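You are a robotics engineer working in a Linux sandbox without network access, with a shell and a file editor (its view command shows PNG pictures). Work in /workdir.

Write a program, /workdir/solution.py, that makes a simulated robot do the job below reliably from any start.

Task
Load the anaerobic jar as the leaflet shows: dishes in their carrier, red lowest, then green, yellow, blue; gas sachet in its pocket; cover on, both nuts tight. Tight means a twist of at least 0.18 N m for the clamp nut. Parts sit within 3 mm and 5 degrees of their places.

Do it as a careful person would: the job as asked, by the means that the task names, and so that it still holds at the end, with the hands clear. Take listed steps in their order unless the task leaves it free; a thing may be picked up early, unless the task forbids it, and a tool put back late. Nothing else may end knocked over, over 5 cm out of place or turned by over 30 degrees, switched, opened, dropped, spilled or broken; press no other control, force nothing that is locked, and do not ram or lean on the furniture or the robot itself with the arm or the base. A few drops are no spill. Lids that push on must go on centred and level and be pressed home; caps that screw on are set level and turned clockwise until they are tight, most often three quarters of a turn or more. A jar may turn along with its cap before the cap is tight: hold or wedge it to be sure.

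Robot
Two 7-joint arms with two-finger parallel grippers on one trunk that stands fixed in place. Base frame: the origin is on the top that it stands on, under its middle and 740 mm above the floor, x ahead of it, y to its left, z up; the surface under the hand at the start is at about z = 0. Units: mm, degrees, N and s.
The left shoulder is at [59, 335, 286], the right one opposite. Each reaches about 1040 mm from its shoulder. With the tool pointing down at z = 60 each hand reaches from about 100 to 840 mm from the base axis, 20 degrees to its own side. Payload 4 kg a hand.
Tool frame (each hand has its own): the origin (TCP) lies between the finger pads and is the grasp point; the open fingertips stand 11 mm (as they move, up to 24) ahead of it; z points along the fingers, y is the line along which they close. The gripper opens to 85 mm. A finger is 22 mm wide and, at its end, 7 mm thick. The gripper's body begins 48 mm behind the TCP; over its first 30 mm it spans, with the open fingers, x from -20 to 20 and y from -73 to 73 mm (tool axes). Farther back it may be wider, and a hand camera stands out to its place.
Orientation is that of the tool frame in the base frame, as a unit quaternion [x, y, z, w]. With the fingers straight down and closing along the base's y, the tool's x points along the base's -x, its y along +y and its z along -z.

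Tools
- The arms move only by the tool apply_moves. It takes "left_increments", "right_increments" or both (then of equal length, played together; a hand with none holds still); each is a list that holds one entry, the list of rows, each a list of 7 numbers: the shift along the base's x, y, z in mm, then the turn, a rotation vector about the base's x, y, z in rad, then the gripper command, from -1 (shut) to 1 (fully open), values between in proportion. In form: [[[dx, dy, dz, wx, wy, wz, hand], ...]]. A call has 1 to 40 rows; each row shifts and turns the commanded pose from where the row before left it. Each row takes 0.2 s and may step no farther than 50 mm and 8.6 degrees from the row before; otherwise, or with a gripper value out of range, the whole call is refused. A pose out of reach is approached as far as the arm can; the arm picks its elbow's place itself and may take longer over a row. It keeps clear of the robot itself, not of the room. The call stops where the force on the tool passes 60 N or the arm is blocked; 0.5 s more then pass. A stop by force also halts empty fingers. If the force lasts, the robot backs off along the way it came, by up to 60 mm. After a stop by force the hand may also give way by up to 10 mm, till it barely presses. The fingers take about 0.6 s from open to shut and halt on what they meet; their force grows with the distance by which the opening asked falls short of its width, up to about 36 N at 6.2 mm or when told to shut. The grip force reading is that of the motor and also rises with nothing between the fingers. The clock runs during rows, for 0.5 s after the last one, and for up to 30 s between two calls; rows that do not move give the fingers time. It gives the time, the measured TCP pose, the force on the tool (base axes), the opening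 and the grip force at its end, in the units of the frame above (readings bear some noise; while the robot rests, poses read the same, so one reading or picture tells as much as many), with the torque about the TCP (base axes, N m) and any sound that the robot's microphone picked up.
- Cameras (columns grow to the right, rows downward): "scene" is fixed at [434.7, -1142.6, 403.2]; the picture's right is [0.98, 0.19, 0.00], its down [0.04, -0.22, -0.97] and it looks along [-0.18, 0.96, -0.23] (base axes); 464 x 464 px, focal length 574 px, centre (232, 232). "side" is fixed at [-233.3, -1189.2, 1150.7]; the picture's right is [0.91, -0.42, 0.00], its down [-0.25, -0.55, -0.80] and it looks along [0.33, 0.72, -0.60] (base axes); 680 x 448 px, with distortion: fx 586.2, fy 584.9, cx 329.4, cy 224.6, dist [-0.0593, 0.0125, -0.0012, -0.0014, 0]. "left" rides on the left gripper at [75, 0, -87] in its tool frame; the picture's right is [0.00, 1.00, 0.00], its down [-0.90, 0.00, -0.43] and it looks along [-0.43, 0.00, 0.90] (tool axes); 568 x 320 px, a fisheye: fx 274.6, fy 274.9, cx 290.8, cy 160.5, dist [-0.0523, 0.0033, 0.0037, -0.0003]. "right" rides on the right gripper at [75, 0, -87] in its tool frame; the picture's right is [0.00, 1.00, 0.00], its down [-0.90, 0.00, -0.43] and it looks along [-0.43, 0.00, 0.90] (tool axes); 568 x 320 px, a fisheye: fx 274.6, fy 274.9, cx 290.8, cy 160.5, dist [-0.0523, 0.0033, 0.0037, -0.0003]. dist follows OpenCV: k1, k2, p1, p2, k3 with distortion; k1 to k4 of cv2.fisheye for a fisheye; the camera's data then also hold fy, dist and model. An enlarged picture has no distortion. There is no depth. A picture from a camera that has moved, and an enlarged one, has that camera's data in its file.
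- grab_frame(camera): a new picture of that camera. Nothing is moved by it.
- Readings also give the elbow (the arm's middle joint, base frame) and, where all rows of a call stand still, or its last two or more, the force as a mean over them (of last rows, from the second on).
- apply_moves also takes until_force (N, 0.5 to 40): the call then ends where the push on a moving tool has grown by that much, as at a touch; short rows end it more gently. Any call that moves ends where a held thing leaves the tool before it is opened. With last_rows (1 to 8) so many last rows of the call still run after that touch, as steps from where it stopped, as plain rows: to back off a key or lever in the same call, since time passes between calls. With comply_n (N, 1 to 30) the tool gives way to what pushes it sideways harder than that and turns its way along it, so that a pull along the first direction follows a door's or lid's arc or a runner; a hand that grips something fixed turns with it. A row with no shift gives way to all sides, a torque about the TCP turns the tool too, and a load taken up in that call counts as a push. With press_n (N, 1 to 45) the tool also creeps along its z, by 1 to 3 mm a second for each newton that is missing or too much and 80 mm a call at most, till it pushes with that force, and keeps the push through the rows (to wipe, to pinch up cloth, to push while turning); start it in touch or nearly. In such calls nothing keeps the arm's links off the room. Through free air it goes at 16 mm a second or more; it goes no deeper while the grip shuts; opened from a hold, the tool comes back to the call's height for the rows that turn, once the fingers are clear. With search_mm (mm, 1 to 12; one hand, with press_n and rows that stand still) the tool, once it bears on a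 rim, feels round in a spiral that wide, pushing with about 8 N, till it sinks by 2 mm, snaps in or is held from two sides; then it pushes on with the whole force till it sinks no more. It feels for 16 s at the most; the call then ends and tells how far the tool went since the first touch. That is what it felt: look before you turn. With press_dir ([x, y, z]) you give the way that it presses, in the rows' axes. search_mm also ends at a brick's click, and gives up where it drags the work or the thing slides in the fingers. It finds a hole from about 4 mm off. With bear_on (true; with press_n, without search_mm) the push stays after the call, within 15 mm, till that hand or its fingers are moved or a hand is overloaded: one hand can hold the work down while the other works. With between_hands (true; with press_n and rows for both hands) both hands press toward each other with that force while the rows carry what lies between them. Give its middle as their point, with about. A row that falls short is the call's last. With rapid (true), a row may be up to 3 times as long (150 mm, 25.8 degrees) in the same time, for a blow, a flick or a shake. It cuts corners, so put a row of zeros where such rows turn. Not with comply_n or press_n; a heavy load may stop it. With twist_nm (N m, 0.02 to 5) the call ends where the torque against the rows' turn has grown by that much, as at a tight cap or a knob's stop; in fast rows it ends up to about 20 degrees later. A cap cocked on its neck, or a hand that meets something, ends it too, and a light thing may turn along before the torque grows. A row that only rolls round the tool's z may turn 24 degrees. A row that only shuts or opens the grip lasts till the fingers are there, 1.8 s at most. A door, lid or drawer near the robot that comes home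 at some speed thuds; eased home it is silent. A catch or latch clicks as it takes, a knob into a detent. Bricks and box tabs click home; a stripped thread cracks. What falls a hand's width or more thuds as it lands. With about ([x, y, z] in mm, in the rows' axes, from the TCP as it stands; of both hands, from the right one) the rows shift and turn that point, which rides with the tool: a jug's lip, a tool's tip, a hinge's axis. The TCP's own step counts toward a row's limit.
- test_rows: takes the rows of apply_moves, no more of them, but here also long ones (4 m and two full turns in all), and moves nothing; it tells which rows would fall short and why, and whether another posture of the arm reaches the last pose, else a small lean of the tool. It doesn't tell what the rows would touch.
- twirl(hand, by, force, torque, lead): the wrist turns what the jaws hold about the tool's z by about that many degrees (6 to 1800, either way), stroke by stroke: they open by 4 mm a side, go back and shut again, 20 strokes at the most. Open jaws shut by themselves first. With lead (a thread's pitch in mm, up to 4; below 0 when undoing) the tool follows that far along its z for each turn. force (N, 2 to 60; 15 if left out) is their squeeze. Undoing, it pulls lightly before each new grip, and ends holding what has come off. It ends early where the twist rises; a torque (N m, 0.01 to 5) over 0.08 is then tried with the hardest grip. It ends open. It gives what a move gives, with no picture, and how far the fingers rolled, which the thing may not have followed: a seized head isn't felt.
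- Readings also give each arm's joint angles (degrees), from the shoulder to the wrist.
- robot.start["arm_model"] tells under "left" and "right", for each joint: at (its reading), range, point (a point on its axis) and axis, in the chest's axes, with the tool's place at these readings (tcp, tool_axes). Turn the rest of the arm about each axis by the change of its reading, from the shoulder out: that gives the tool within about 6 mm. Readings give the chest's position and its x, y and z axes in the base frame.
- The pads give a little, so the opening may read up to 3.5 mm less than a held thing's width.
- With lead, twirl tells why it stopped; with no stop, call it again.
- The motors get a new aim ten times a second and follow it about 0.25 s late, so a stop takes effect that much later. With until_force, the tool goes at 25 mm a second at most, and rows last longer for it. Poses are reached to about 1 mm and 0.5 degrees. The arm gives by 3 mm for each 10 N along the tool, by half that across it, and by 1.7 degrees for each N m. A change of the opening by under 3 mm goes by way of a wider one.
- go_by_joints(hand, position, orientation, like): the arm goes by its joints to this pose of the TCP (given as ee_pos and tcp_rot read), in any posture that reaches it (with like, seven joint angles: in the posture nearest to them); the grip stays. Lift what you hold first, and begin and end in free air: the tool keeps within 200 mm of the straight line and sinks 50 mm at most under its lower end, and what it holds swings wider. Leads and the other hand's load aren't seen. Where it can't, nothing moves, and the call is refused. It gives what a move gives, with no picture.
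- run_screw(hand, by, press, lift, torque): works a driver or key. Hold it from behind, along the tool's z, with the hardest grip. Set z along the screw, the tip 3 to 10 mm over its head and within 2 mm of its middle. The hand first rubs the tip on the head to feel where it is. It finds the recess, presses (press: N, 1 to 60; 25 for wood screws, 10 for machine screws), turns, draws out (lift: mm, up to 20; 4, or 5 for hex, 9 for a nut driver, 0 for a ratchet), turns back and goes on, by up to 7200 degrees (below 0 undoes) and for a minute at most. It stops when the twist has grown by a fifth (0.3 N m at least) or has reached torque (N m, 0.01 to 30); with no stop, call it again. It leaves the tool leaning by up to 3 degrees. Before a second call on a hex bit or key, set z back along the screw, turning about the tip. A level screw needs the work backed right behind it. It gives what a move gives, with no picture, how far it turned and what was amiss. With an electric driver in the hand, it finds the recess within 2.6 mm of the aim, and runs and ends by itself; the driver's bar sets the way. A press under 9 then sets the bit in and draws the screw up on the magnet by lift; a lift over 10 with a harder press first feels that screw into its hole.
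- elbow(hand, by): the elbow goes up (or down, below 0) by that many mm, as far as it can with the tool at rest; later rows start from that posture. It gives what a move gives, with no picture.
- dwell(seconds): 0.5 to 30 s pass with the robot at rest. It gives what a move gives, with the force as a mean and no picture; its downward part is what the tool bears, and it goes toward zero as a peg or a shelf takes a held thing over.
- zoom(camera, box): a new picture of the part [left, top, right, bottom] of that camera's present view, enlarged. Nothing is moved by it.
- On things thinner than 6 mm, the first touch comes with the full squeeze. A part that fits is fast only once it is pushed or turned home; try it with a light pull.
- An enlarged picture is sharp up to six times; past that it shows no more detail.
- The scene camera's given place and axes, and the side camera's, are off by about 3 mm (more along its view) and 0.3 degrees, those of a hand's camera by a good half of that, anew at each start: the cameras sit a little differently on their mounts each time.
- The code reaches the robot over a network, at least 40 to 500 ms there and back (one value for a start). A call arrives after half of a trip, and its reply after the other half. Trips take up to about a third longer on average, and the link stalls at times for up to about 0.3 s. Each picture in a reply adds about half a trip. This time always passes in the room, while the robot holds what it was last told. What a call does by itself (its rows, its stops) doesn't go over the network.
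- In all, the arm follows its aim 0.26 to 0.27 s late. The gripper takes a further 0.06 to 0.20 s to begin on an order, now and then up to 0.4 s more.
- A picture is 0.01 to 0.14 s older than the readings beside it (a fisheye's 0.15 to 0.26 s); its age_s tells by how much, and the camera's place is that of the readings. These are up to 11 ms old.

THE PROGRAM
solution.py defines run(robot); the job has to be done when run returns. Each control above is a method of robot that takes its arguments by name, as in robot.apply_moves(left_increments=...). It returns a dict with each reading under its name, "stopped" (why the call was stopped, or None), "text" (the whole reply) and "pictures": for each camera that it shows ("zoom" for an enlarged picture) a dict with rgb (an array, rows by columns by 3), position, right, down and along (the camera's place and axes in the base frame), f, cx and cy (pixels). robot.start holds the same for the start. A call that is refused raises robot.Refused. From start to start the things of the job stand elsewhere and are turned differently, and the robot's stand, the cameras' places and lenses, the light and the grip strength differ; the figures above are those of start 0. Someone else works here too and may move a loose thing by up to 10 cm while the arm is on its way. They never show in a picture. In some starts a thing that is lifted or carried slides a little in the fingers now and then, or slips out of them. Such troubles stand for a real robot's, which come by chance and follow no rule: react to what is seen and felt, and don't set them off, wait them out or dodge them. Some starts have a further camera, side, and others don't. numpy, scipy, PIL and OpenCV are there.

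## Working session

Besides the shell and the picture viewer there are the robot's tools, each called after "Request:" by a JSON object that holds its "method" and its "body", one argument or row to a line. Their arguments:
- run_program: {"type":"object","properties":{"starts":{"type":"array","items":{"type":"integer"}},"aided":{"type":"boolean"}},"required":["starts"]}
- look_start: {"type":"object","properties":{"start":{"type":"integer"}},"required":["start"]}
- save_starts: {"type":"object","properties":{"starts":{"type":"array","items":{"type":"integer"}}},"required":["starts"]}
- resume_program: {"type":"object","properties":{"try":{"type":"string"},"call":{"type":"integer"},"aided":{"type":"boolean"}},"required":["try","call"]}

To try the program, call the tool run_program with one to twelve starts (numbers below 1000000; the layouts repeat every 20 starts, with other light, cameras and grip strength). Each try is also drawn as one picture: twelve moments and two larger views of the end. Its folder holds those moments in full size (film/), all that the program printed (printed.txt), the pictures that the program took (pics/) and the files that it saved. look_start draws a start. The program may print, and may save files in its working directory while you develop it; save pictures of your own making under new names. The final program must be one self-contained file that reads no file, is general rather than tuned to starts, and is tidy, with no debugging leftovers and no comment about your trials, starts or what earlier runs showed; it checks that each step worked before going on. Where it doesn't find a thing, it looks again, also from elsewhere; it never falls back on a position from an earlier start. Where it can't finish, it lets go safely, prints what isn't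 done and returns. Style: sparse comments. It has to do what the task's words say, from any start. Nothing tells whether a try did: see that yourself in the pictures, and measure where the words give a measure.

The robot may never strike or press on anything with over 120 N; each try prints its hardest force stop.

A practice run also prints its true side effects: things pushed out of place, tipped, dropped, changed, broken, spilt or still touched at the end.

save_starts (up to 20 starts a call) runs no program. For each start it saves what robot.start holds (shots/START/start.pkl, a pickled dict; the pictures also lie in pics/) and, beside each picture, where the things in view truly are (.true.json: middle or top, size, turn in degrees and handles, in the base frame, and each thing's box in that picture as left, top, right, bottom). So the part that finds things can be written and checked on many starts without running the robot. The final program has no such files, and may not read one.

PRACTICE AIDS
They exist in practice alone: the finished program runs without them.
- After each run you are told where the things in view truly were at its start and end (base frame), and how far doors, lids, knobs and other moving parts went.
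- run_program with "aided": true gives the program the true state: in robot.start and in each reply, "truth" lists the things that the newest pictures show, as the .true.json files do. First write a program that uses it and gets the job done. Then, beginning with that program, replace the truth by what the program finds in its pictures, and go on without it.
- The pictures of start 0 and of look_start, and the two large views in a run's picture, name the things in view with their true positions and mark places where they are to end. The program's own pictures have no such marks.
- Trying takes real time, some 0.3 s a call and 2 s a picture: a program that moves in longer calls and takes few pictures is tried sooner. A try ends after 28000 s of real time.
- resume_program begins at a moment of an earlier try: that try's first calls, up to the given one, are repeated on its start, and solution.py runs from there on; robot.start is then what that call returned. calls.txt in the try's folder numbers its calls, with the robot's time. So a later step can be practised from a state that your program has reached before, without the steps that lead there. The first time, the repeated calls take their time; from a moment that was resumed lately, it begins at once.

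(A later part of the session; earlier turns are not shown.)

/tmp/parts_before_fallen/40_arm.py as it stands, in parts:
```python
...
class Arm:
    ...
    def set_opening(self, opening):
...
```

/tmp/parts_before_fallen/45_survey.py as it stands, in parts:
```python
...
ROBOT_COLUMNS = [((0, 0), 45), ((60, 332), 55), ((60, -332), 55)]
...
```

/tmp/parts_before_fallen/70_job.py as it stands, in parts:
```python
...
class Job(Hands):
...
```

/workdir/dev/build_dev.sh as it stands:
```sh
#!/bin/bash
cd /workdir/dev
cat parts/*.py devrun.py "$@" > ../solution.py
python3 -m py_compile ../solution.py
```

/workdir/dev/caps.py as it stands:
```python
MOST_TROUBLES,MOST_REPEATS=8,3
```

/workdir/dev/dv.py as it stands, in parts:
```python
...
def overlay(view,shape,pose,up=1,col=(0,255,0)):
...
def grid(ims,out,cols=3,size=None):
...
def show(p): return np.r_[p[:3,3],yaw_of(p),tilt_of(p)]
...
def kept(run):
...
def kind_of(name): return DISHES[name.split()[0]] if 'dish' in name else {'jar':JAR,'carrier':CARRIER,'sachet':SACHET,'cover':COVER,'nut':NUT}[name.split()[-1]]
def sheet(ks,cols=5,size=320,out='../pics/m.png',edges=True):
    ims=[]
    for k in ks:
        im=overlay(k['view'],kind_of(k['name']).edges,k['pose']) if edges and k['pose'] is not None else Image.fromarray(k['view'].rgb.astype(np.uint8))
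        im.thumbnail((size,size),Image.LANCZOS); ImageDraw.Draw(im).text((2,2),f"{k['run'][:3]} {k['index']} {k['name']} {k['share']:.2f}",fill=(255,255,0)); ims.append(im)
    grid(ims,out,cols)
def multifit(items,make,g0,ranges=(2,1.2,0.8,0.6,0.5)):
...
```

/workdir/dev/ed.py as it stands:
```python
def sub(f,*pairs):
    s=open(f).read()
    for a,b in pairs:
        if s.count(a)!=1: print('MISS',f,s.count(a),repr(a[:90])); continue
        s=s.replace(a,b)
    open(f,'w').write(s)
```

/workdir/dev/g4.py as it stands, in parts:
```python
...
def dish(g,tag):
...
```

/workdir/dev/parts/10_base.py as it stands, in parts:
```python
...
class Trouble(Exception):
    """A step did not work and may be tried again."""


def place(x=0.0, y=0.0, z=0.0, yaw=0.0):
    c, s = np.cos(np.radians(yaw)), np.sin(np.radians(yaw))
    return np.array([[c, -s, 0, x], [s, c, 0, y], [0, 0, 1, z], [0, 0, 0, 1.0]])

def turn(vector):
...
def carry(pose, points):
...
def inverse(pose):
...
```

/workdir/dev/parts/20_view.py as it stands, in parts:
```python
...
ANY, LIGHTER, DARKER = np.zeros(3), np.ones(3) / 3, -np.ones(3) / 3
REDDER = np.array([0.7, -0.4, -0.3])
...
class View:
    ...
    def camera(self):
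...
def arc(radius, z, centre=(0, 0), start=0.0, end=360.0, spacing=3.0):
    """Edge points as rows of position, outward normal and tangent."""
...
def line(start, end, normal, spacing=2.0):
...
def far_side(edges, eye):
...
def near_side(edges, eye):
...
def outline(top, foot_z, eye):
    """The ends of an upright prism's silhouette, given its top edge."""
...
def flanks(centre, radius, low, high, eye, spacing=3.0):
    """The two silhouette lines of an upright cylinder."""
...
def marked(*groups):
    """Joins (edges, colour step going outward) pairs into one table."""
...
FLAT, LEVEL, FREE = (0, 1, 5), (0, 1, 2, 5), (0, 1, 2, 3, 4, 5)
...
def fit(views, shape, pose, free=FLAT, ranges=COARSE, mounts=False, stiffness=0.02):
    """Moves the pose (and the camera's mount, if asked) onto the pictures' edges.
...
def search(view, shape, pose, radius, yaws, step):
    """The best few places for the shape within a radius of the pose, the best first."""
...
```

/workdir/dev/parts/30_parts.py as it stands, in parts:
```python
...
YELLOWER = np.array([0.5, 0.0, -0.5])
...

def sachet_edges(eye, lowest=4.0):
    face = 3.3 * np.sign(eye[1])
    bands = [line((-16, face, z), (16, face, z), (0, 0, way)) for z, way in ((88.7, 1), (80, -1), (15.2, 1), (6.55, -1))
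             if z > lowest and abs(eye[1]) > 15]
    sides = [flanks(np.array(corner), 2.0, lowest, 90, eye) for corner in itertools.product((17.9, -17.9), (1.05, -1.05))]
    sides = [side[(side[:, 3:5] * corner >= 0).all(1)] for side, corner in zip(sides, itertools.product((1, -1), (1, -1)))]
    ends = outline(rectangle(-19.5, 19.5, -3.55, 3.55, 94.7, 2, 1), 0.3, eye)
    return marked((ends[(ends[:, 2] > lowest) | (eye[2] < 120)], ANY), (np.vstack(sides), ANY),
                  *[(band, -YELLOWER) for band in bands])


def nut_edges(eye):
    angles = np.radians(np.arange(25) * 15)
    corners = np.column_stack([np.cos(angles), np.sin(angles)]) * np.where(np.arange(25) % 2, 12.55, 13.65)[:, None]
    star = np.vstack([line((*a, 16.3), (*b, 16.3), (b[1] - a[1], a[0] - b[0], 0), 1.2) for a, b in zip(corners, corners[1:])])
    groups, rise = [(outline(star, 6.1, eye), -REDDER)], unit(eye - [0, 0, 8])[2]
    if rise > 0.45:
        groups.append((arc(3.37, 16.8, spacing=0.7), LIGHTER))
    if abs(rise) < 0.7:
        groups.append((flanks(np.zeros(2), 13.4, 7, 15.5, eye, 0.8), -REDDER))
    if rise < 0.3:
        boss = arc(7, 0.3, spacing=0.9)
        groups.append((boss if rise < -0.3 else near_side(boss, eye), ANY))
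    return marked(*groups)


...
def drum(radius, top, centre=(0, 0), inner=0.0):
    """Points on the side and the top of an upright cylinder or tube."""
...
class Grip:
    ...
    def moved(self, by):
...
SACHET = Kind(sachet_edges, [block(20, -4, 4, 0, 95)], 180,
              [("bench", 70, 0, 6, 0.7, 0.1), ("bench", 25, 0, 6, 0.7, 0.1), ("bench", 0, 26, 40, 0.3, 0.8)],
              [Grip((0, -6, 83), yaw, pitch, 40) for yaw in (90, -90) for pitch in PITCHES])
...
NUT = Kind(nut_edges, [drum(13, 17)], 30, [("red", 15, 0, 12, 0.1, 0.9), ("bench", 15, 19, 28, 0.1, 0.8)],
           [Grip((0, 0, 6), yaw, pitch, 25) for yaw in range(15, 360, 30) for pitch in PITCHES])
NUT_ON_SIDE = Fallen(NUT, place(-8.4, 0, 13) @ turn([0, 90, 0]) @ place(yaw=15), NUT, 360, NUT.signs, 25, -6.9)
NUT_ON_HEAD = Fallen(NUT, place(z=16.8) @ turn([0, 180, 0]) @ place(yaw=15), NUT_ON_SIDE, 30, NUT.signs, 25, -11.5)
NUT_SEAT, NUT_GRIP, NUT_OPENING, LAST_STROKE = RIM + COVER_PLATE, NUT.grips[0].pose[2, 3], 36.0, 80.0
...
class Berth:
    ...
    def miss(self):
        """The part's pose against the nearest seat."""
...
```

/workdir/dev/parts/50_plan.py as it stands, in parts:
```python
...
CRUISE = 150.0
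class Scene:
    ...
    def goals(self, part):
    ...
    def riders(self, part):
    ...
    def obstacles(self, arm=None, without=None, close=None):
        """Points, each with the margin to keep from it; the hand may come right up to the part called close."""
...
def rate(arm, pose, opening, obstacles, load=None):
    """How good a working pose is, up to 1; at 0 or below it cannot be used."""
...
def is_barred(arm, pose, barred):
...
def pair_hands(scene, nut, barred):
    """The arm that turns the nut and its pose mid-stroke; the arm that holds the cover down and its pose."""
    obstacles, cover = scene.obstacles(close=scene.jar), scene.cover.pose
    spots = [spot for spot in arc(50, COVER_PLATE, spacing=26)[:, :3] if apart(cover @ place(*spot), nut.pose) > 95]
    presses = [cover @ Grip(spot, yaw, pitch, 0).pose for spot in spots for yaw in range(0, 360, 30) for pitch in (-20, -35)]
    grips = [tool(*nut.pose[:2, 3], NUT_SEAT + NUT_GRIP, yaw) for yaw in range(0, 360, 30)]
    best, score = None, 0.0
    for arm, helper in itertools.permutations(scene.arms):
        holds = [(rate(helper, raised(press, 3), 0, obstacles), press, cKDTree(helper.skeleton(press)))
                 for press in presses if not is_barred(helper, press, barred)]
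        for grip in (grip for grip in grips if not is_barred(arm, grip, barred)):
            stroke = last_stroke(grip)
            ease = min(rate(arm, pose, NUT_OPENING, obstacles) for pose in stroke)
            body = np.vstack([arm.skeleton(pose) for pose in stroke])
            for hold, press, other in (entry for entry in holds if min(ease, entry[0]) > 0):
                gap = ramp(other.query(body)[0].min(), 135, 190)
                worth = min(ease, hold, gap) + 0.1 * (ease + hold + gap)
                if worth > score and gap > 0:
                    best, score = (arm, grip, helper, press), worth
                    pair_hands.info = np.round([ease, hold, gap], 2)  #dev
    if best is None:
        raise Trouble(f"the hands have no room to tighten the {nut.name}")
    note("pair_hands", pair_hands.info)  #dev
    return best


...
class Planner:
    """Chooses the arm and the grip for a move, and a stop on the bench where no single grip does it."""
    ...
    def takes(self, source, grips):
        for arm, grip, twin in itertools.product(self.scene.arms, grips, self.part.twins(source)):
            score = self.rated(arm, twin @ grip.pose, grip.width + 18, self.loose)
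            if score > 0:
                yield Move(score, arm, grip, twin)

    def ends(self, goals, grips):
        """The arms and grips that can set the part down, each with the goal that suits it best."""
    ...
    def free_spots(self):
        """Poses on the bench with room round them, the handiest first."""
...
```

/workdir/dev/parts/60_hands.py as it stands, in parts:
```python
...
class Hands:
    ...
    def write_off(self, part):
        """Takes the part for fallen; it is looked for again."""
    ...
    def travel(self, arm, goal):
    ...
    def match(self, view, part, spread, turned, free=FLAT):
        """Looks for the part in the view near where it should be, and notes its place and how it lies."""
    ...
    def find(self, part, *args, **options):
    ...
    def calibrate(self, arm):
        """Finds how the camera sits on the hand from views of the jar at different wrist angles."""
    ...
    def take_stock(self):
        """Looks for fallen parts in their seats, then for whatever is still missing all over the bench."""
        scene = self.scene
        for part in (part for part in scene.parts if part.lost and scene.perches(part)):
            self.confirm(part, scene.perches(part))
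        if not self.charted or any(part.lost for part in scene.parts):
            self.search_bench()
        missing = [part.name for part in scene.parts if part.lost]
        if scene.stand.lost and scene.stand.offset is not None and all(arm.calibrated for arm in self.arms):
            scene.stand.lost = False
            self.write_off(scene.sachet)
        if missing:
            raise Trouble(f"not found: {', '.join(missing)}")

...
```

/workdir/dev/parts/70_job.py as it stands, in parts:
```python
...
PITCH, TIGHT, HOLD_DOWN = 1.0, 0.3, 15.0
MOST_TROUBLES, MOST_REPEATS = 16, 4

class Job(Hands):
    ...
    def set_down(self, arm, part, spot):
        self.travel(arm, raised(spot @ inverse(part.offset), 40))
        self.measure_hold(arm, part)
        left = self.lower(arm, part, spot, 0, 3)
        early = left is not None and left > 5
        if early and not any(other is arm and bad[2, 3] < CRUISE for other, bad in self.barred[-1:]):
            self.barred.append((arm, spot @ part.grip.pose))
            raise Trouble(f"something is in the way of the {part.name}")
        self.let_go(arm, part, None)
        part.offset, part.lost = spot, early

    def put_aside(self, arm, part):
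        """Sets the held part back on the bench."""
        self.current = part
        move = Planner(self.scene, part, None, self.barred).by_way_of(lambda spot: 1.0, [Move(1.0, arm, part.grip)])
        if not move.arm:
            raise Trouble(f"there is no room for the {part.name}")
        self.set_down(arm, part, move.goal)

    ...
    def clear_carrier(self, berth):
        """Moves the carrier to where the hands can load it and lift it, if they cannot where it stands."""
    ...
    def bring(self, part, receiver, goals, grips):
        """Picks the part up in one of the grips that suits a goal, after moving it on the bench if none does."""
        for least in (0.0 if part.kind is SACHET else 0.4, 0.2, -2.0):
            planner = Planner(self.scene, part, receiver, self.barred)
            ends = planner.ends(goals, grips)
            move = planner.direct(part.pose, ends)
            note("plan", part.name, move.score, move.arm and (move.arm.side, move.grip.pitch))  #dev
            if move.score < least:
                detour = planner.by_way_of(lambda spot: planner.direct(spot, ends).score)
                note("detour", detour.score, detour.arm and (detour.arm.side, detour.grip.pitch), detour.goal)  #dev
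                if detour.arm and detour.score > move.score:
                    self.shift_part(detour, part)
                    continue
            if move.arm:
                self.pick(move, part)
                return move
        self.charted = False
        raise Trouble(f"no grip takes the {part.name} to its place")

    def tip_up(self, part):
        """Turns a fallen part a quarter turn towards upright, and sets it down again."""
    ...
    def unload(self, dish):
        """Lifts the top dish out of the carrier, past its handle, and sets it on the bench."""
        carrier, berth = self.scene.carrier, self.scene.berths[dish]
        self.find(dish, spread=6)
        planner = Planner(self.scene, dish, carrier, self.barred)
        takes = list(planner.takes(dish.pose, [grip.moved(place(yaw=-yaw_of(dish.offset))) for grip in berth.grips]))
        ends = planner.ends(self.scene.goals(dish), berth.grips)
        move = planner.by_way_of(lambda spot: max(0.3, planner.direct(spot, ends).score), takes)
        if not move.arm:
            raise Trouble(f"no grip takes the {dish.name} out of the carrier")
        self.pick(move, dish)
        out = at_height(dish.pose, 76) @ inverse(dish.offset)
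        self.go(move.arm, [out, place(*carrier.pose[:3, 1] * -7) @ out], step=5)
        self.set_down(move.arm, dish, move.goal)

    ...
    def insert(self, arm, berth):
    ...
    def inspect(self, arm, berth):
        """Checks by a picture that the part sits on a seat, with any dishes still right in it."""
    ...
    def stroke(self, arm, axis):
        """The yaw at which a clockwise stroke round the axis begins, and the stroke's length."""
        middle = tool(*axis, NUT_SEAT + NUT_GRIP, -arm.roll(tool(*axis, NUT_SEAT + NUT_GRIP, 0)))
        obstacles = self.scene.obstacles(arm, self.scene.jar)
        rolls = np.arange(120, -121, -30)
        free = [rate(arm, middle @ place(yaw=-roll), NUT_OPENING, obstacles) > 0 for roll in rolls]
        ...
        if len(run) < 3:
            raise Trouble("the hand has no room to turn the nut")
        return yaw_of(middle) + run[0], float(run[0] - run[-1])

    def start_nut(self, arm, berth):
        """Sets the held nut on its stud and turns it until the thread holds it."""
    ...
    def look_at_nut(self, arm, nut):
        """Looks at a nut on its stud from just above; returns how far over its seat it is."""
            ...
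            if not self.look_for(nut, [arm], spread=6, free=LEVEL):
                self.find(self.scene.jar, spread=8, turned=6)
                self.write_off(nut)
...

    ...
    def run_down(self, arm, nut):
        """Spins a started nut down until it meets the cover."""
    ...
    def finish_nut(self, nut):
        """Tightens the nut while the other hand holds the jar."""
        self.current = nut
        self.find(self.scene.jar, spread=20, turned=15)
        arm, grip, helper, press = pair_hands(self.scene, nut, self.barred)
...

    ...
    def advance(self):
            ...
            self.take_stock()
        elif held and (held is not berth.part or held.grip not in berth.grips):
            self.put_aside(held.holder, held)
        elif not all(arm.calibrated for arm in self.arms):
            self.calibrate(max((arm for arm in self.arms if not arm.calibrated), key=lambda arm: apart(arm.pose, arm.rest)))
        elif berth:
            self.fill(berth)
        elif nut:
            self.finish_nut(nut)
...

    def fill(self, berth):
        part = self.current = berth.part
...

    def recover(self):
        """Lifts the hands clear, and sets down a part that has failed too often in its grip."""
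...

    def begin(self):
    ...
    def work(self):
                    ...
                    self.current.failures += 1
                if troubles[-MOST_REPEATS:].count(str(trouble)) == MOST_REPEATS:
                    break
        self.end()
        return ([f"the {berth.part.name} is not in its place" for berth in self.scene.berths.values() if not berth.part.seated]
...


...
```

```bash
cd /workdir/dev; python3 - <<'E'
from ed import sub
sub('parts/30_parts.py',
("def sachet_edges(eye, lowest=4.0):","def sachet_edges(eye, lowest=0.0):"),
("flanks(np.array(corner), 2.0, lowest, 90, eye) for corner in itertools.product((17.9, -17.9), (1.05, -1.05))]",
 "flanks(np.array(corner), 2.0, max(lowest, 4), 90, eye)\n             for corner in itertools.product((17.9, -17.9), (1.05, -1.05))]"),
('''    return marked((ends[(ends[:, 2] > lowest) | (eye[2] < 120)], ANY), (np.vstack(sides), ANY),
                  *[(band, -YELLOWER) for band in bands])
''','''    return marked((ends[ends[:, 2] > lowest], ANY), (np.vstack(sides), ANY), *[(band, -YELLOWER) for band in bands])
'''))
sub('parts/10_base.py',
('''    """A step did not work and may be tried again."""
''','''    """A step did not work and may be tried again."""


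class Cramped(Trouble):
    """No pose of the hands is left for a step."""
'''))
sub('parts/50_plan.py',('raise Trouble(f"the hands have no room to tighten','raise Cramped(f"the hands have no room to tighten'))
sub('parts/60_hands.py',("                if score > 0:\n                    effort","                if score > 0 and not is_barred(arm, pose, self.barred):\n                    effort"))
s=open('parts/70_job.py').read()
i=s.index('    def fill(self, berth):'); j=s.index('    def recover(self):')
s=s[:i]+'''    def fetch(self, berth):
        """Takes the part in hand, or first does what that waits for."""
        part, scene = berth.part, self.scene
        stack = scene.riders(scene.carrier) if berth.receiver is scene.carrier else []
        if berth.receiver is scene.carrier:
            self.clear_carrier(berth)
        if stack and not stack[-1].seated:
            self.unload(stack[-1])
        elif isinstance(part.kind, Fallen):
            self.tip_up(part)
        elif part.kind is NUT and part.holder is scene.jar and np.linalg.norm(berth.miss()[:2, 3]) < 3:
            part.seated = True
        else:
            self.bring(part, berth.receiver, scene.goals(part), berth.grips)

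    def deliver(self, arm, berth):
        if berth.part.kind is NUT:
            self.start_nut(arm, berth)
            self.look_at_nut(arm, berth.part)
            self.run_down(arm, berth.part)
        else:
            self.insert(arm, berth)
            self.inspect(arm, berth)

'''+s[j:]
open('parts/70_job.py','w').write(s)
sub('parts/70_job.py',
('''        if early and not any(other is arm and bad[2, 3] < CRUISE for other, bad in self.barred[-1:]):
''','''        if early and part.failures < 4:
            part.failures += 2
'''),
('''        self.current = part
        move = Planner''','''        move = Planner'''),
('raise Trouble(f"there is no room for','raise Cramped(f"there is no room for'),
('''        self.charted = False
        raise Trouble(f"no grip takes the {part.name} to its place")''','''        raise Cramped(f"no grip takes the {part.name} to its place")'''),
('raise Trouble(f"no grip takes the {dish.name} out','raise Cramped(f"no grip takes the {dish.name} out'),
('raise Trouble("the hand has no room to turn the nut")','raise Cramped("the hand has no room to turn the nut")'),
('''        self.find(dish, spread=6)
''','''        if not self.match(self.find(carrier, spread=8, turned=15), dish, 5, 180):
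            self.find(dish, spread=6)
'''),
('''        if not self.charted or any(part.lost for part in scene.parts):
            self.take_stock()
''','''        self.current = held or (berth.part if berth else nut)
        if not self.charted or any(part.lost for part in scene.parts):
            self.take_stock()
'''),
('''        elif held and (held is not berth.part or held.grip not in berth.grips):
            self.put_aside(held.holder, held)
''',''),
('''        elif berth:
            self.fill(berth)
''','''        elif held and held is berth.part and held.grip in berth.grips:
            self.deliver(held.holder, berth)
        elif held:
            self.put_aside(held.holder, held)
        elif berth:
            self.fetch(berth)
'''),
('''        self.current = nut
        self.find(self.scene.jar''','''        self.find(self.scene.jar'''),
('''                if troubles[-MOST_REPEATS:].count(str(trouble)) == MOST_REPEATS:
                    break
''','''                if isinstance(trouble, Cramped):
                    self.barred.clear()
                if isinstance(trouble, Cramped) or troubles[-3:].count(str(trouble)) == 3:
                    self.charted = False
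                if troubles[-MOST_REPEATS:].count(str(trouble)) == MOST_REPEATS:
                    break
'''),
("MOST_TROUBLES, MOST_REPEATS = 16, 4","MOST_TROUBLES, MOST_REPEATS = 20, 5"),
)
E
sed -i 's/MOST_REPEATS=8,3/MOST_REPEATS=9,4/' caps.py
cat > t7.py <<'E'
from dv import *
for run in ('020_start45','021_start47','018_start43','017_start42'):
    for k in kept(run):
        if k['name'] in('sachet',) and k['held'] or ('nut' in k['name']):
            kind=kind_of(k['name']); p,s=fit([k['view']],kind.edges,k['pose'],FLAT,(0.8,0.6))
            print(run,k['index'],k['name'],k['held'],round(k['share'],2),round(s,2),(p-k['pose'])[:3,3])
K=[k for k in kept('025_start3') if 25<=k['index']<=29]
import time
for k in K:
    out=[]
    for kind in (NUT,NUT_ON_SIDE,NUT_ON_HEAD):
        t=time.time(); most=min(180,kind.period/2); P=place(*k['pose'][:2,3]+[4,-5])
        fs=[fit([k['view']],kind.edges,s) for s in search(k['view'],kind.edges,P,14,np.arange(-most,most+.1,5),2.0)]
        b=max(fs,key=lambda e:e[1]); out+=[show(b[0])[:4],round(b[1],2),round(time.time()-t,1)]
    print(k['index'],*out); k['pose']=b[0]@NUT_ON_HEAD.lie
sheet(K,5,320)
E
python3 t7.py
```

```text
020_start45 11 second nut False 1.0 0.51 [-0.61 -1.18  0.  ]
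020_start45 15 first nut False 1.0 0.2 [ 0.05 -0.02  0.  ]
020_start45 52 sachet True 0.99 0.9 [-0.01 -0.01 -0.  ]
020_start45 54 sachet True 0.96 0.86 [-0.02 -0.01  0.  ]
020_start45 60 first nut False 0.98 0.98 [-0. -0.  0.]
020_start45 61 first nut True 1.0 1.0 [-0. -0. -0.]
020_start45 62 first nut False 0.96 0.96 [-0.01 -0.    0.  ]
020_start45 65 first nut True 0.99 0.99 [ 0. -0.  0.]
020_start45 66 first nut False 0.97 0.97 [-0. -0.  0.]
020_start45 67 second nut False 0.98 0.98 [0.   0.01 0.  ]
020_start45 70 second nut True 1.0 1.0 [-0.  0.  0.]
020_start45 71 second nut False 0.99 0.99 [ 0. -0. -0.]
020_start45 73 first nut False 1.0 1.0 [-0. -0.  0.]
020_start45 74 first nut False 0.99 0.99 [-0.  0.  0.]
020_start45 76 second nut False 0.97 0.97 [-0.  0.  0.]
020_start45 77 second nut False 1.0 1.0 [-0.01 -0.    0.  ]
021_start47 12 first nut False 1.0 1.0 [-0.03 -0.06  0.  ]
021_start47 18 second nut False 1.0 0.99 [ 0.2  -0.11  0.  ]
021_start47 61 sachet True 0.95 0.92 [0.01 0.   0.  ]
021_start47 67 first nut False 0.97 0.96 [-0.  0.  0.]
021_start47 70 first nut True 0.99 0.99 [ 0.  0. -0.]
021_start47 71 first nut False 1.0 0.99 [ 0.   -0.01  0.  ]
021_start47 72 second nut False 0.95 0.96 [-0.01 -0.02  0.  ]
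021_start47 73 second nut True 1.0 1.0 [ 0.01 -0.    0.  ]
021_start47 74 second nut False 0.96 0.96 [-0. -0.  0.]
021_start47 77 second nut True 0.98 1.0 [ 0.    0.01 -0.  ]
021_start47 78 second nut False 1.0 1.0 [-0. -0. -0.]
021_start47 80 first nut False 1.0 1.0 [ 0. -0.  0.]
021_start47 81 first nut False 1.0 1.0 [0. 0. 0.]
021_start47 83 second nut False 0.98 0.98 [-0.  0.  0.]
021_start47 84 second nut False 1.0 1.0 [-0.  0.  0.]
021_start47 86 first nut False 1.0 1.0 [ 0. -0.  0.]
021_start47 87 first nut False 1.0 1.0 [0. 0. 0.]
021_start47 89 second nut False 0.98 0.98 [-0. -0.  0.]
021_start47 90 second nut False 1.0 1.0 [0. 0. 0.]
018_start43 13 first nut False 0.99 0.99 [-0.02  0.02  0.  ]
018_start43 15 second nut False 0.97 0.97 [0. 0. 0.]
018_start43 29 first nut False 0.97 0.97 [-0. -0.  0.]
018_start43 32 first nut True 1.0 1.0 [ 0.  0. -0.]
018_start43 33 first nut False 1.0 1.0 [-0.  0.  0.]
018_start43 34 second nut False 0.97 0.97 [0.   0.01 0.  ]
018_start43 37 second nut True 1.0 1.0 [-0. -0. -0.]
018_start43 38 second nut False 0.95 0.95 [ 0.  0. -0.]
018_start43 40 first nut False 0.97 0.97 [-0.  0.  0.]
018_start43 42 first nut False 0.94 0.95 [0. 0. 0.]
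018_start43 53 first nut False 1.0 1.0 [0.01 0.   0.  ]Traceback (most recent call last):
  File "/workdir/dev/t7.py", line 3, in <module>
    for k in kept(run):
             ~~~~^^^^^
  File "/workdir/dev/dv.py", line 76, in kept
    for k in pickle.load(open(d+'/kept.pkl','rb')):
                         ~~~~^^^^^^^^^^^^^^^^^^^^
FileNotFoundError: [Errno 2] No such file or directory: '/workdir/dev/../runs/017_start42/kept.pkl'
```

```bash
cd /workdir/dev; python3 - <<'E'
from ed import sub
sub('t7.py',("for run in ('020_start45','021_start47','018_start43','017_start42'):","for run in ():"),
("sheet(K,5,320)","""K2=[k for k in kept('020_start45') if k['index'] in (11,15,52,54)]
for k in K2: print(k['index'],carry(inverse(k['pose']),k['view'].camera[:3,3]),show(k['pose']))
sheet(K+K2,5,320)"""))
E
python3 t7.py
```

```text
25 [198.33 188.84   0.     9.98] 0.51 0.1 [203.31 188.26   0.   158.19] 0.51 0.5 [197.75 188.88   0.    10.18] 0.75 0.1
26 [199.11 184.99   0.    17.54] 0.56 0.1 [196.29 188.01   0.   -42.35] 0.47 0.5 [197.69 188.24   0.    10.26] 0.76 0.1
27 [198.3  190.09   0.    -4.77] 0.58 0.1 [ 200.83  194.13    0.   -123.86] 0.54 0.5 [197.26 188.81   0.     9.91] 0.75 0.1
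28 [197.69 190.02   0.    -4.93] 0.68 0.1 [ 201.3   189.8     0.   -179.18] 0.45 0.5 [196.93 188.55   0.    10.49] 0.58 0.1
29 [197.07 189.68   0.    -4.86] 0.69 0.1 [194.54 187.67   0.    40.68] 0.35 0.5 [197.3  188.69   0.    10.24] 0.68 0.1
11 [ 35.95  85.28 261.5 ] [271.88 169.04   0.    -5.47   0.  ]
15 [145.96  63.13 263.6 ] [ 93.27   7.59   0.   -23.56   0.  ]
52 [  -0.43 -105.05  170.89] [386.25  14.82 149.49  95.45   0.62]
54 [  -0.69 -107.71  171.62] [388.69  15.39 147.99 -84.92   1.09]
```

View /workdir/pics/m.png

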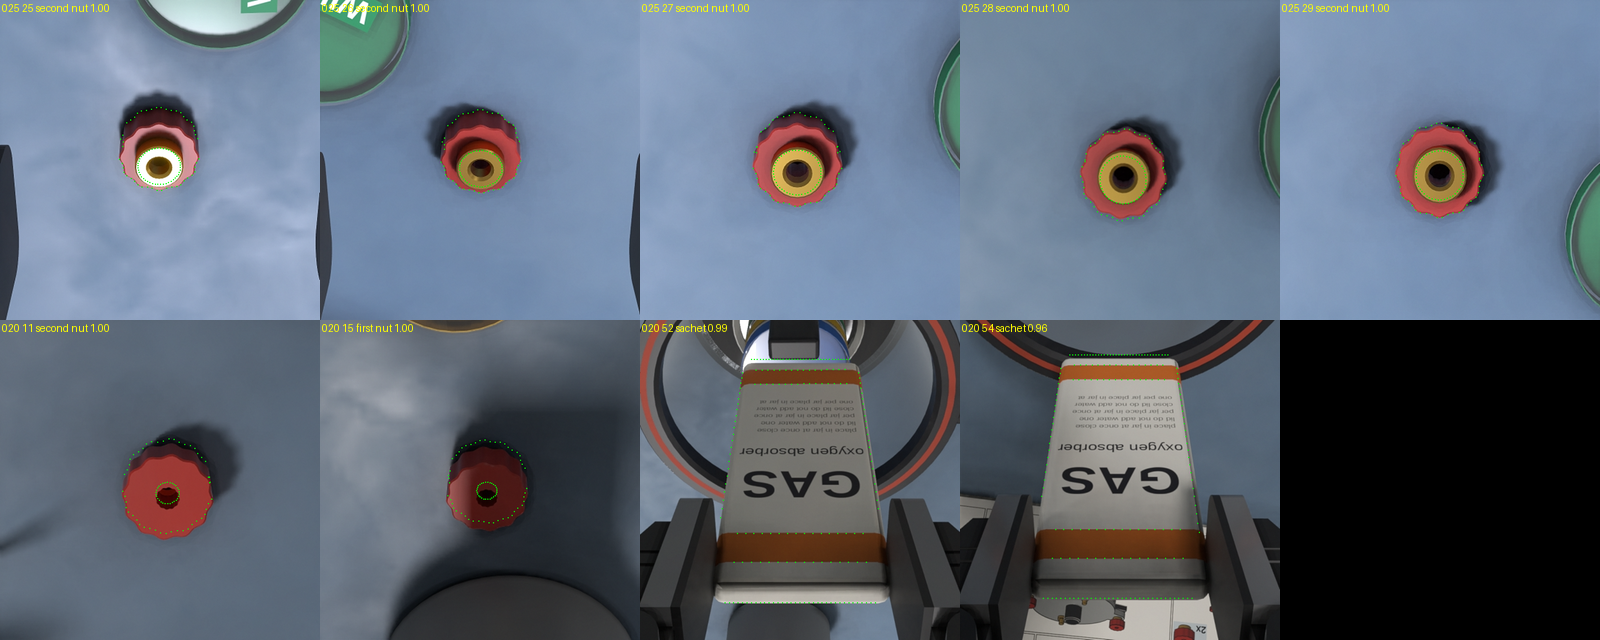

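```bash
cd /workdir/dev; cat > t8.py <<'E'
from dv import *
K=[k for k in kept('025_start3') if 25<=k['index']<=29]
def make(g,tag=None):
    def edges(eye):
        angles = np.radians(np.arange(25) * 15+15)
        corners = np.column_stack([np.cos(angles), np.sin(angles)]) * np.where(np.arange(25) % 2, g['ri'], g['ro'])[:, None]
        star = np.vstack([line((*a, g['z1']), (*b, g['z1']), (b[1] - a[1], a[0] - b[0], 0), 1.2) for a, b in zip(corners, corners[1:])])
        return marked((outline(star,g['z0'],eye),-REDDER),(far_side(arc(g['rb'],g['zb'],spacing=0.9),eye),ANY),(near_side(arc(g['rb'],g['zb'],spacing=0.9),eye),-YELLOWER))
    return edges
items=[dict(views=[k['view'] for k in K],pose=place(197.4,188.7,0,10.2),free=FLAT)]
g=multifit(items,make,dict(ri=12.55,ro=13.65,z1=10.7,z0=0.5,rb=7.6,zb=16.5),ranges=(1.2,0.8,0.6,0.5,0.5))
print(show(items[0]['pose']))
ims=[overlay(k['view'],make(g),items[0]['pose'],2).crop((350,350,850,850)) for k in K]
grid(ims,'../pics/m.png',3)
E
python3 t8.py
```

```text
mad 0.099 share 0.92 {'ri': 12.54, 'ro': 13.67, 'z1': 10.05, 'z0': 0.1, 'rb': 7.46, 'zb': 16.77}
[197.3  188.64   0.    10.52   0.  ]
```

View /workdir/pics/m.png

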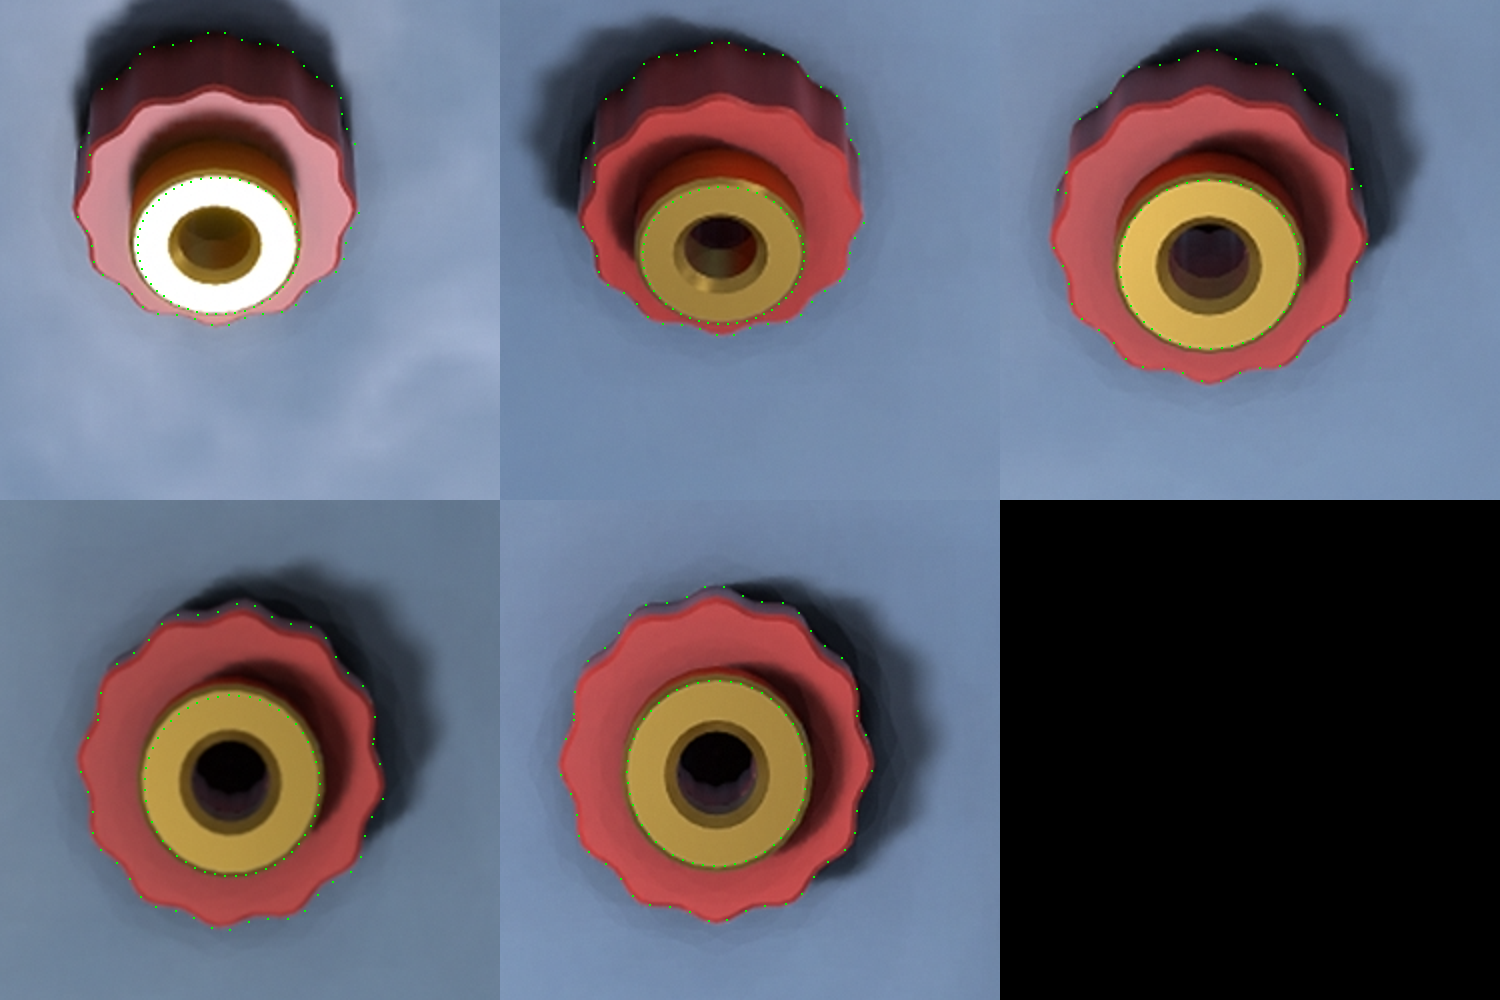

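```bash
cd /workdir/dev; python3 - <<'E'
from ed import sub
sub('parts/30_parts.py',
('''        boss = arc(7, 0.3, spacing=0.9)
        groups.append((boss if rise < -0.3 else near_side(boss, eye), ANY))
''','''        boss = arc(7.7, 0.1, spacing=1.2)
        groups += [(boss, ANY), (arc(4.3, 0, spacing=0.9), LIGHTER)] if rise < -0.3 else [(near_side(boss, eye), ANY)]
'''),
("place(z=16.8) @ turn([0, 180, 0])","place(z=16.5) @ turn([0, 180, 0])"),
("94.7, 2, 1), 0.3, eye)","94.7, 2, 1), 1.2, eye)"))
sub('t7.py',("K=[k for k in kept('025_start3') if 25<=k['index']<=29]","K=[k for k in kept('025_start3') if 9<=k['index']<=29]+[k for k in kept('021_start47') if k['index'] in (12,18,67,72)]"))
E
python3 t7.py | cut -c1-200
cat > tip_test.py <<'E'
T3={'jar': [348.0, -30.0, -172.0], 'carrier': [137.7, -24.8, 130.0], 'red dish': [374.0, 326.0, -109.0], 'green dish': [264.0, 164.0, -3.0], 'yellow dish': [25.0, 175.0, 38.0], 'blue dish': [211.0, -234.0, -66.0], 'sachet stand': [167.0, -338.0, -95.0], 'cover': [378.0, -325.0, -56.0], 'first nut': [307.0, 102.0, -165.0], 'second nut': [154.0, 71.0, 120.0]}
def _run(robot):
    job=Job(robot); sc=job.scene
    for p in sc.parts:
        if p.name in T3: p.offset=place(*T3[p.name][:2],0,T3[p.name][2]); p.lost=False
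    sc.surroundings=np.vstack([drum(r,330,at) for at,r in ROBOT_COLUMNS]+[carry(place(648,-134,0,-91),[(x,-99+150*t,15+265*t) for x in np.arange(-215,216,10) for t in np.linspace(0,1,30)])])
    job.begin()
    for a in job.arms: job.calibrate(a)
    def tumble(part,fallen):
        grips=[g.moved(inverse(fallen.quarter)) for g in fallen.tipping]
        spots=Planner(sc,part).free_spots()[:72]
        move=job.bring(part,None,[s@fallen.quarter for s in spots],grips)
        part.kind,part.offset=fallen,part.offset@inverse(fallen.quarter); part.grip=move.grip.moved(fallen.quarter)
        job.set_down(move.arm,part,move.goal@inverse(fallen.quarter))
        try: job.find(part,turned=30)
        except Trouble as t: print(t)
    def right(part):
        job.write_off(part)
        for k in range(8):
            try:
                if any(p.lost for p in sc.parts): job.take_stock()
                elif part.holder in job.arms: job.put_aside(part.holder,part)
                elif isinstance(part.kind,Fallen): job.tip_up(part)
                else: print('UPRIGHT',part.name); return
            except Trouble as t: print('trouble',t); job.recover()
    n=sc.nuts[0]
    try:
        tumble(n,NUT_ON_SIDE); tumble(n,NUT_ON_HEAD)
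    except Trouble as t: print('trouble',t); job.recover()
    if n.holder: job.put_aside(n.holder,n)
    right(n)
    s=sc.sachet; move=job.bring(s,sc.jar,sc.goals(s),SACHET.grips); arm=move.arm
    goals=[place(270,-170,12,y)@turn([22,0,0])@inverse(s.offset) for y in range(0,360,30)]
    job.travel(arm,max(goals,key=lambda g:rate(arm,g,50,sc.obstacles(arm))))
    arm.set_opening(60); job.write_off(s); job.recover()
    right(s)
    move=job.bring(s,sc.jar,sc.goals(s),SACHET.grips); job.deliver(move.arm,sc.berths[s])
E
./build_dev.sh tip_test.py
```

```text
9 [307.17 100.87   0.    15.04] 0.97 0.1 [304.71 105.19   0.   -45.03] 0.48 0.6 [307.13  95.53   0.     0.56] 0.34 0.1
11 [304.17  80.37   0.   -13.57] 0.97 0.1 [304.82  81.07   0.   143.64] 0.4 0.6 [304.4   75.01   0.     1.34] 0.34 0.1
13 [434.62 171.59   0.   -12.9 ] 0.97 0.1 [433.14 170.83   0.    35.3 ] 0.57 0.6 [433.6  169.46   0.     2.16] 0.25 0.1
15 [469.65 206.41   0.    -6.31] 0.97 0.1 [467.57 204.17   0.    47.97] 0.39 0.6 [467.07 203.92   0.     8.85] 0.23 0.1
17 [409.45 221.28   0.     5.21] 0.99 0.1 [406.07 220.13   0.    17.04] 0.38 0.6 [405.9  220.3    0.   -12.78] 0.23 0.1
19 [447.44 192.92   0.     4.94] 0.97 0.1 [443.92 193.41   0.    -9.51] 0.38 0.6 [445.33 193.37   0.    -7.87] 0.25 0.1
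21 [152.98  70.47   0.     0.53] 0.97 0.1 [153.19  71.4    0.   -34.93] 0.4 0.6 [147.78  69.01   0.   -14.51] 0.33 0.1
23 [238.49 289.21   0.     9.72] 0.96 0.1 [242.79 287.09   0.   133.73] 0.43 0.6 [232.88 290.3    0.    -5.02] 0.34 0.2
25 [198.33 188.84   0.     9.98] 0.51 0.1 [206.38 185.54   0.   146.35] 0.54 0.6 [197.42 188.93   0.   -19.68] 1.0 0.1
26 [199.11 184.99   0.    17.54] 0.56 0.1 [199.07 189.21   0.   -83.1 ] 0.53 0.6 [197.58 188.47   0.   -19.73] 0.99 0.1
27 [198.3  190.09   0.    -4.77] 0.58 0.1 [ 202.75  193.34    0.   -146.8 ] 0.5 0.6 [197.19 188.69   0.   -19.83] 1.0 0.1
28 [197.69 190.02   0.    -4.93] 0.68 0.1 [ 201.09  189.78    0.   -179.19] 0.41 0.6 [197.31 189.01   0.     9.95] 0.92 0.1
29 [197.07 189.68   0.    -4.86] 0.69 0.1 [ 206.32  190.19    0.   -169.47] 0.34 0.5 [197.32 188.64   0.    10.25] 0.97 0.1
12 [199.01  72.65   0.    -4.71] 1.0 0.1 [197.74  71.43   0.    43.3 ] 0.5 0.5 [196.31  68.15   0.    10.74] 0.3 0.1
18 [212.57 346.12   0.    -2.3 ] 0.99 0.1 [210.84 345.26   0.     6.89] 0.53 0.5 [209.02 348.32   0.    13.89] 0.29 0.1
67 [199.37  74.41   0.    24.22] 0.99 0.1 [197.09  77.11   0.   -50.02] 0.38 0.6 [196.95  77.18   0.    10.  ] 0.23 0.1
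72 [213.46 345.6    0.    -1.55] 0.96 0.1 [215.85 339.9    0.   101.03] 0.36 0.6 [207.97 346.55   0.    13.2 ] 0.31 0.1
11 [ 35.95  85.28 261.5 ] [271.88 169.04   0.    -5.47   0.  ]
15 [145.96  63.13 263.6 ] [ 93.27   7.59   0.   -23.56   0.  ]
52 [  -0.43 -105.05  170.89] [386.25  14.82 149.49  95.45   0.62]
54 [  -0.69 -107.71  171.62] [388.69  15.39 147.99 -84.92   1.09]
```

Request:
{"method": "run_program", "body": {
  "starts": [3],
  "aided": true
}}

```text
start 3: the program ran to its end; ended at 150 s after 76 calls; force stops 0; side effects: anaer nut0 is still touched; picture: runs/026_start3/film.png
truly, at the start (base frame, mm): anaerobic jar middle [348.0, -30.0, 69.0], turned -172.0 degrees; dish carrier middle [135.0, -27.0, 50.0], turned 130.0 degrees; culture dish middle [374.0, 326.0, 8.0], turned -109.0 degrees; culture dish middle [264.0, 164.0, 8.0], turned -3.0 degrees; culture dish middle [25.0, 175.0, 8.0], turned 38.0 degrees; culture dish middle [211.0, -234.0, 8.0], turned -66.0 degrees; gas sachet middle [167.0, -338.0, 53.0], turned -95.0 degrees; jar cover middle [378.0, -325.0, 18.0], turned -56.0 degrees; clamp nut middle [307.0, 102.0, 9.0], turned -165.0 degrees; clamp nut middle [154.0, 71.0, 9.0], turned 120.0 degrees; jar leaflet middle [648.0, -134.0, 133.0], turned -91.0 degrees
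truly, at the end (base frame, mm): anaerobic jar middle [348.0, -30.0, 69.0], turned -172.0 degrees; dish carrier middle [135.0, -27.0, 50.0], turned 130.0 degrees; culture dish middle [374.0, 326.0, 8.0], turned -109.0 degrees; culture dish middle [264.0, 164.0, 8.0], turned -3.0 degrees; culture dish middle [25.0, 175.0, 8.0], turned 38.0 degrees; culture dish middle [211.0, -234.0, 8.0], turned -66.0 degrees; gas sachet middle [167.0, -338.0, 53.0], turned -95.0 degrees; jar cover middle [378.0, -325.0, 18.0], turned -56.0 degrees; clamp nut middle [476.0, 178.0, 135.0], turned 96.0 degrees; clamp nut middle [154.0, 71.0, 9.0], turned 120.0 degrees; jar leaflet middle [648.0, -134.0, 133.0], turned -91.0 degrees; float bell middle [320.0, -510.0, 18.0], turned -90.0 degrees; sachet stand middle [167.0, -338.0, 15.0], turned -95.0 degrees; silicone bung middle [240.0, -590.0, 16.0], turned -90.0 degrees
trouble the left arm was stopped: stopped in row 7 (left hand): the arm was blocked (upper arm on something outside); the commanded pose is now the measured one
Traceback (most recent call last):
  File "solution.py", line 1846, in run
    try: _run(robot)
         ~~~~^^^^^^^
  File "solution.py", line 1880, in _run
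    if n.holder: job.put_aside(n.holder,n)
                 ~~~~~~~~~~~~~^^^^^^^^^^^^
  File "solution.py", line 1469, in put_aside
    self.set_down(arm, part, move.goal)
    ~~~~~~~~~~~~~^^^^^^^^^^^^^^^^^^^^^^
  File "solution.py", line 1453, in set_down
    self.travel(arm, raised(spot @ inverse(part.offset), 40))
    ~~~~~~~~~~~^^^^^^^^^^^^^^^^^^^^^^^^^^^^^^^^^^^^^^^^^^^^^^
  File "solution.py", line 1149, in travel
    self.glide(arm, goal)
    ~~~~~~~~~~^^^^^^^^^^^
  File "solution.py", line 1139, in glide
    self.go(arm, list(leg), pause=2 * (leg is legs[-1]))
    ~~~~~~~^^^^^^^^^^^^^^^^^^^^^^^^^^^^^^^^^^^^^^^^^^^^^
  File "solution.py", line 1132, in go
    raise Trouble(f"the {arm.side} arm was stopped: {stopped}")
<run_path>.Trouble: the left arm was stopped: stopped in row 7 (left hand): the arm was blocked (upper arm on something outside); the commanded pose is now the
```

```bash
cd /workdir; sed -n '/calibrated right/,$p' runs/026_start3/log.txt | cut -c1-240 | head -70
```

```text
[31 56s] calibrated right [1.49, 1.95, -3.37, 0.18, 0.16, 0.05] [348.71, -30.65, 0.0, -171.63, 0.0] 0.94
[31 56s] plan first nut 0.79 ('right', 55)
[35 67s] right at [296.3, 103.0, 73.4, 0.11, 35.02] elbow off [16.0, -5.0, 0.0] y -57.1 roll 50
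[36 67s] match first nut pic 7 [308.12, 101.73, 0.0, 15.14, 0.0] share 0.96 [0.96, 0.96, 0.96, 0.96] 0 was [307.0, 102.0, 0.0, 15.0, 0.0]
[36 67s]     truth [307.0, 102.0, 9.0] -165.0 0 [0.0, 17.0]
[39 72s] grip at [296.6, 101.8, 28.0, 0.1, 35.02] err [-0.19, 0.1, 0.45] [-0.33, 0.02, 0.04]
[40 73s] closed 24.9 [-0.2, 0.1, -0.1] 34.1 [296.7, 101.6, 27.8, 0.07, 35.02]
[44 84s] right at [423.7, 210.1, 64.6, -150.19, 54.75] elbow off [-96.0, 31.0, -16.0] y 18.7 roll 16
[45 84s]     truth [440.0, 220.0, 55.0] 119.0 90 [39.0, 70.0]
[45 84s] in hand first nut pic 8 moved [0.74, 0.02, -0.33] [0.01, -0.92, -0.27] share 1.0
[46 86s]   lower 8 off [-0.42, -0.23, 8.98] [-0.53, 0.03, 0.21] [0.5, -0.2, 0.6] 24.9
[47 88s]   lower 2.5 off [-0.32, -0.23, 2.78] [0.28, 0.04, -0.29] [-0.2, 0.1, -0.3] 24.9
[48 90s]    STOP apply_moves stopped in row 7 (right hand): the force on the tool changed by as much as was asked; the commanded pose now l
[48 90s]   lower -6 off [0.28, 0.87, -1.02] [0.28, 0.04, -0.29] [-0.1, 0.7, 0.1] 24.5
[52 95s]    elbow right [-100.6, 29.75, -19.24] -> [-41.18, 14.99, -3.13] roll 13.03
[53 100s] right at [420.2, 186.1, 173.3, -120.67, 0.11] elbow off [-58.0, 49.0, -17.0] y -16.1 roll 4
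[54 100s] match first nut pic 9 [439.5, 222.29, -0.0, -150.36, 0.0] share 0.67 [0.67, 0.66, 0.42, 0.42] 1 was [440.0, 220.0, 0.0, -150.0, 0.0]
[54 100s]     truth [439.0, 222.0, 12.0] 120.0 90 [-5.0, 29.0]
[54 100s] plan first nut 0.93 ('left', 55)
[56 103s]    elbow right [-58.25, 49.05, -16.53] -> [-22.84, 19.19, -0.78] roll 4.3
[60 113s]    elbow left [-12.23, 112.67, -10.53] -> [-14.12, 82.83, -7.95] roll -107.45
[62 121s] left at [452.7, 230.1, 72.9, -150.58, 34.91] elbow off [-1.0, -90.0, -13.0] y 233.4 roll 22
[63 121s] match first nut pic 10 [439.58, 221.86, -0.0, -149.97, 0.0] share 0.73 [0.72, 0.73, 0.73, 0.42] 1 was [439.5, 222.29, -0.0, -150.36, 0.0]
[63 121s]     truth [439.0, 222.0, 12.0] 120.0 90 [-5.0, 29.0]
[66 126s] grip at [454.0, 230.2, 27.3, -150.07, 34.97] err [0.36, 0.21, -0.25] [0.04, 0.05, 0.1]
[67 128s] closed 23.8 [-0.1, -0.2, 0.4] 34.0 [454.0, 230.2, 27.4, -150.07, 34.97]
[70 131s]    elbow left [-0.11, -85.9, -19.59] -> [-2.1, -28.92, -3.08] roll 20.99
[72 138s]    STOP apply_moves stopped in row 7 (left hand): the arm was blocked (upper arm on something outside); the commanded pose is now 
trouble the left arm was stopped: stopped in row 7 (left hand): the arm was blocked (upper arm on something outside); the commanded pose is now the measured one
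[75 146s]    elbow left [19.05, 144.96, -28.29] -> [8.21, 78.28, -8.1] roll 37.58
[76 150s]    STOP apply_moves stopped in row 7 (left hand): the arm was blocked (upper arm on something outside); the commanded pose is now 
Traceback (most recent call last):
  File "solution.py", line 1846, in run
    try: _run(robot)
         ~~~~^^^^^^^
  File "solution.py", line 1880, in _run
    if n.holder: job.put_aside(n.holder,n)
                 ~~~~~~~~~~~~~^^^^^^^^^^^^
  File "solution.py", line 1469, in put_aside
    self.set_down(arm, part, move.goal)
    ~~~~~~~~~~~~~^^^^^^^^^^^^^^^^^^^^^^
  File "solution.py", line 1453, in set_down
    self.travel(arm, raised(spot @ inverse(part.offset), 40))
    ~~~~~~~~~~~^^^^^^^^^^^^^^^^^^^^^^^^^^^^^^^^^^^^^^^^^^^^^^
  File "solution.py", line 1149, in travel
    self.glide(arm, goal)
    ~~~~~~~~~~^^^^^^^^^^^
  File "solution.py", line 1139, in glide
    self.go(arm, list(leg), pause=2 * (leg is legs[-1]))
    ~~~~~~~^^^^^^^^^^^^^^^^^^^^^^^^^^^^^^^^^^^^^^^^^^^^^
  File "solution.py", line 1132, in go
    raise Trouble(f"the {arm.side} arm was stopped: {stopped}")
<run_path>.Trouble: the left arm was stopped: stopped in row 7 (left hand): the arm was blocked (upper arm on something outside); the commanded pose is now the measured one
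```

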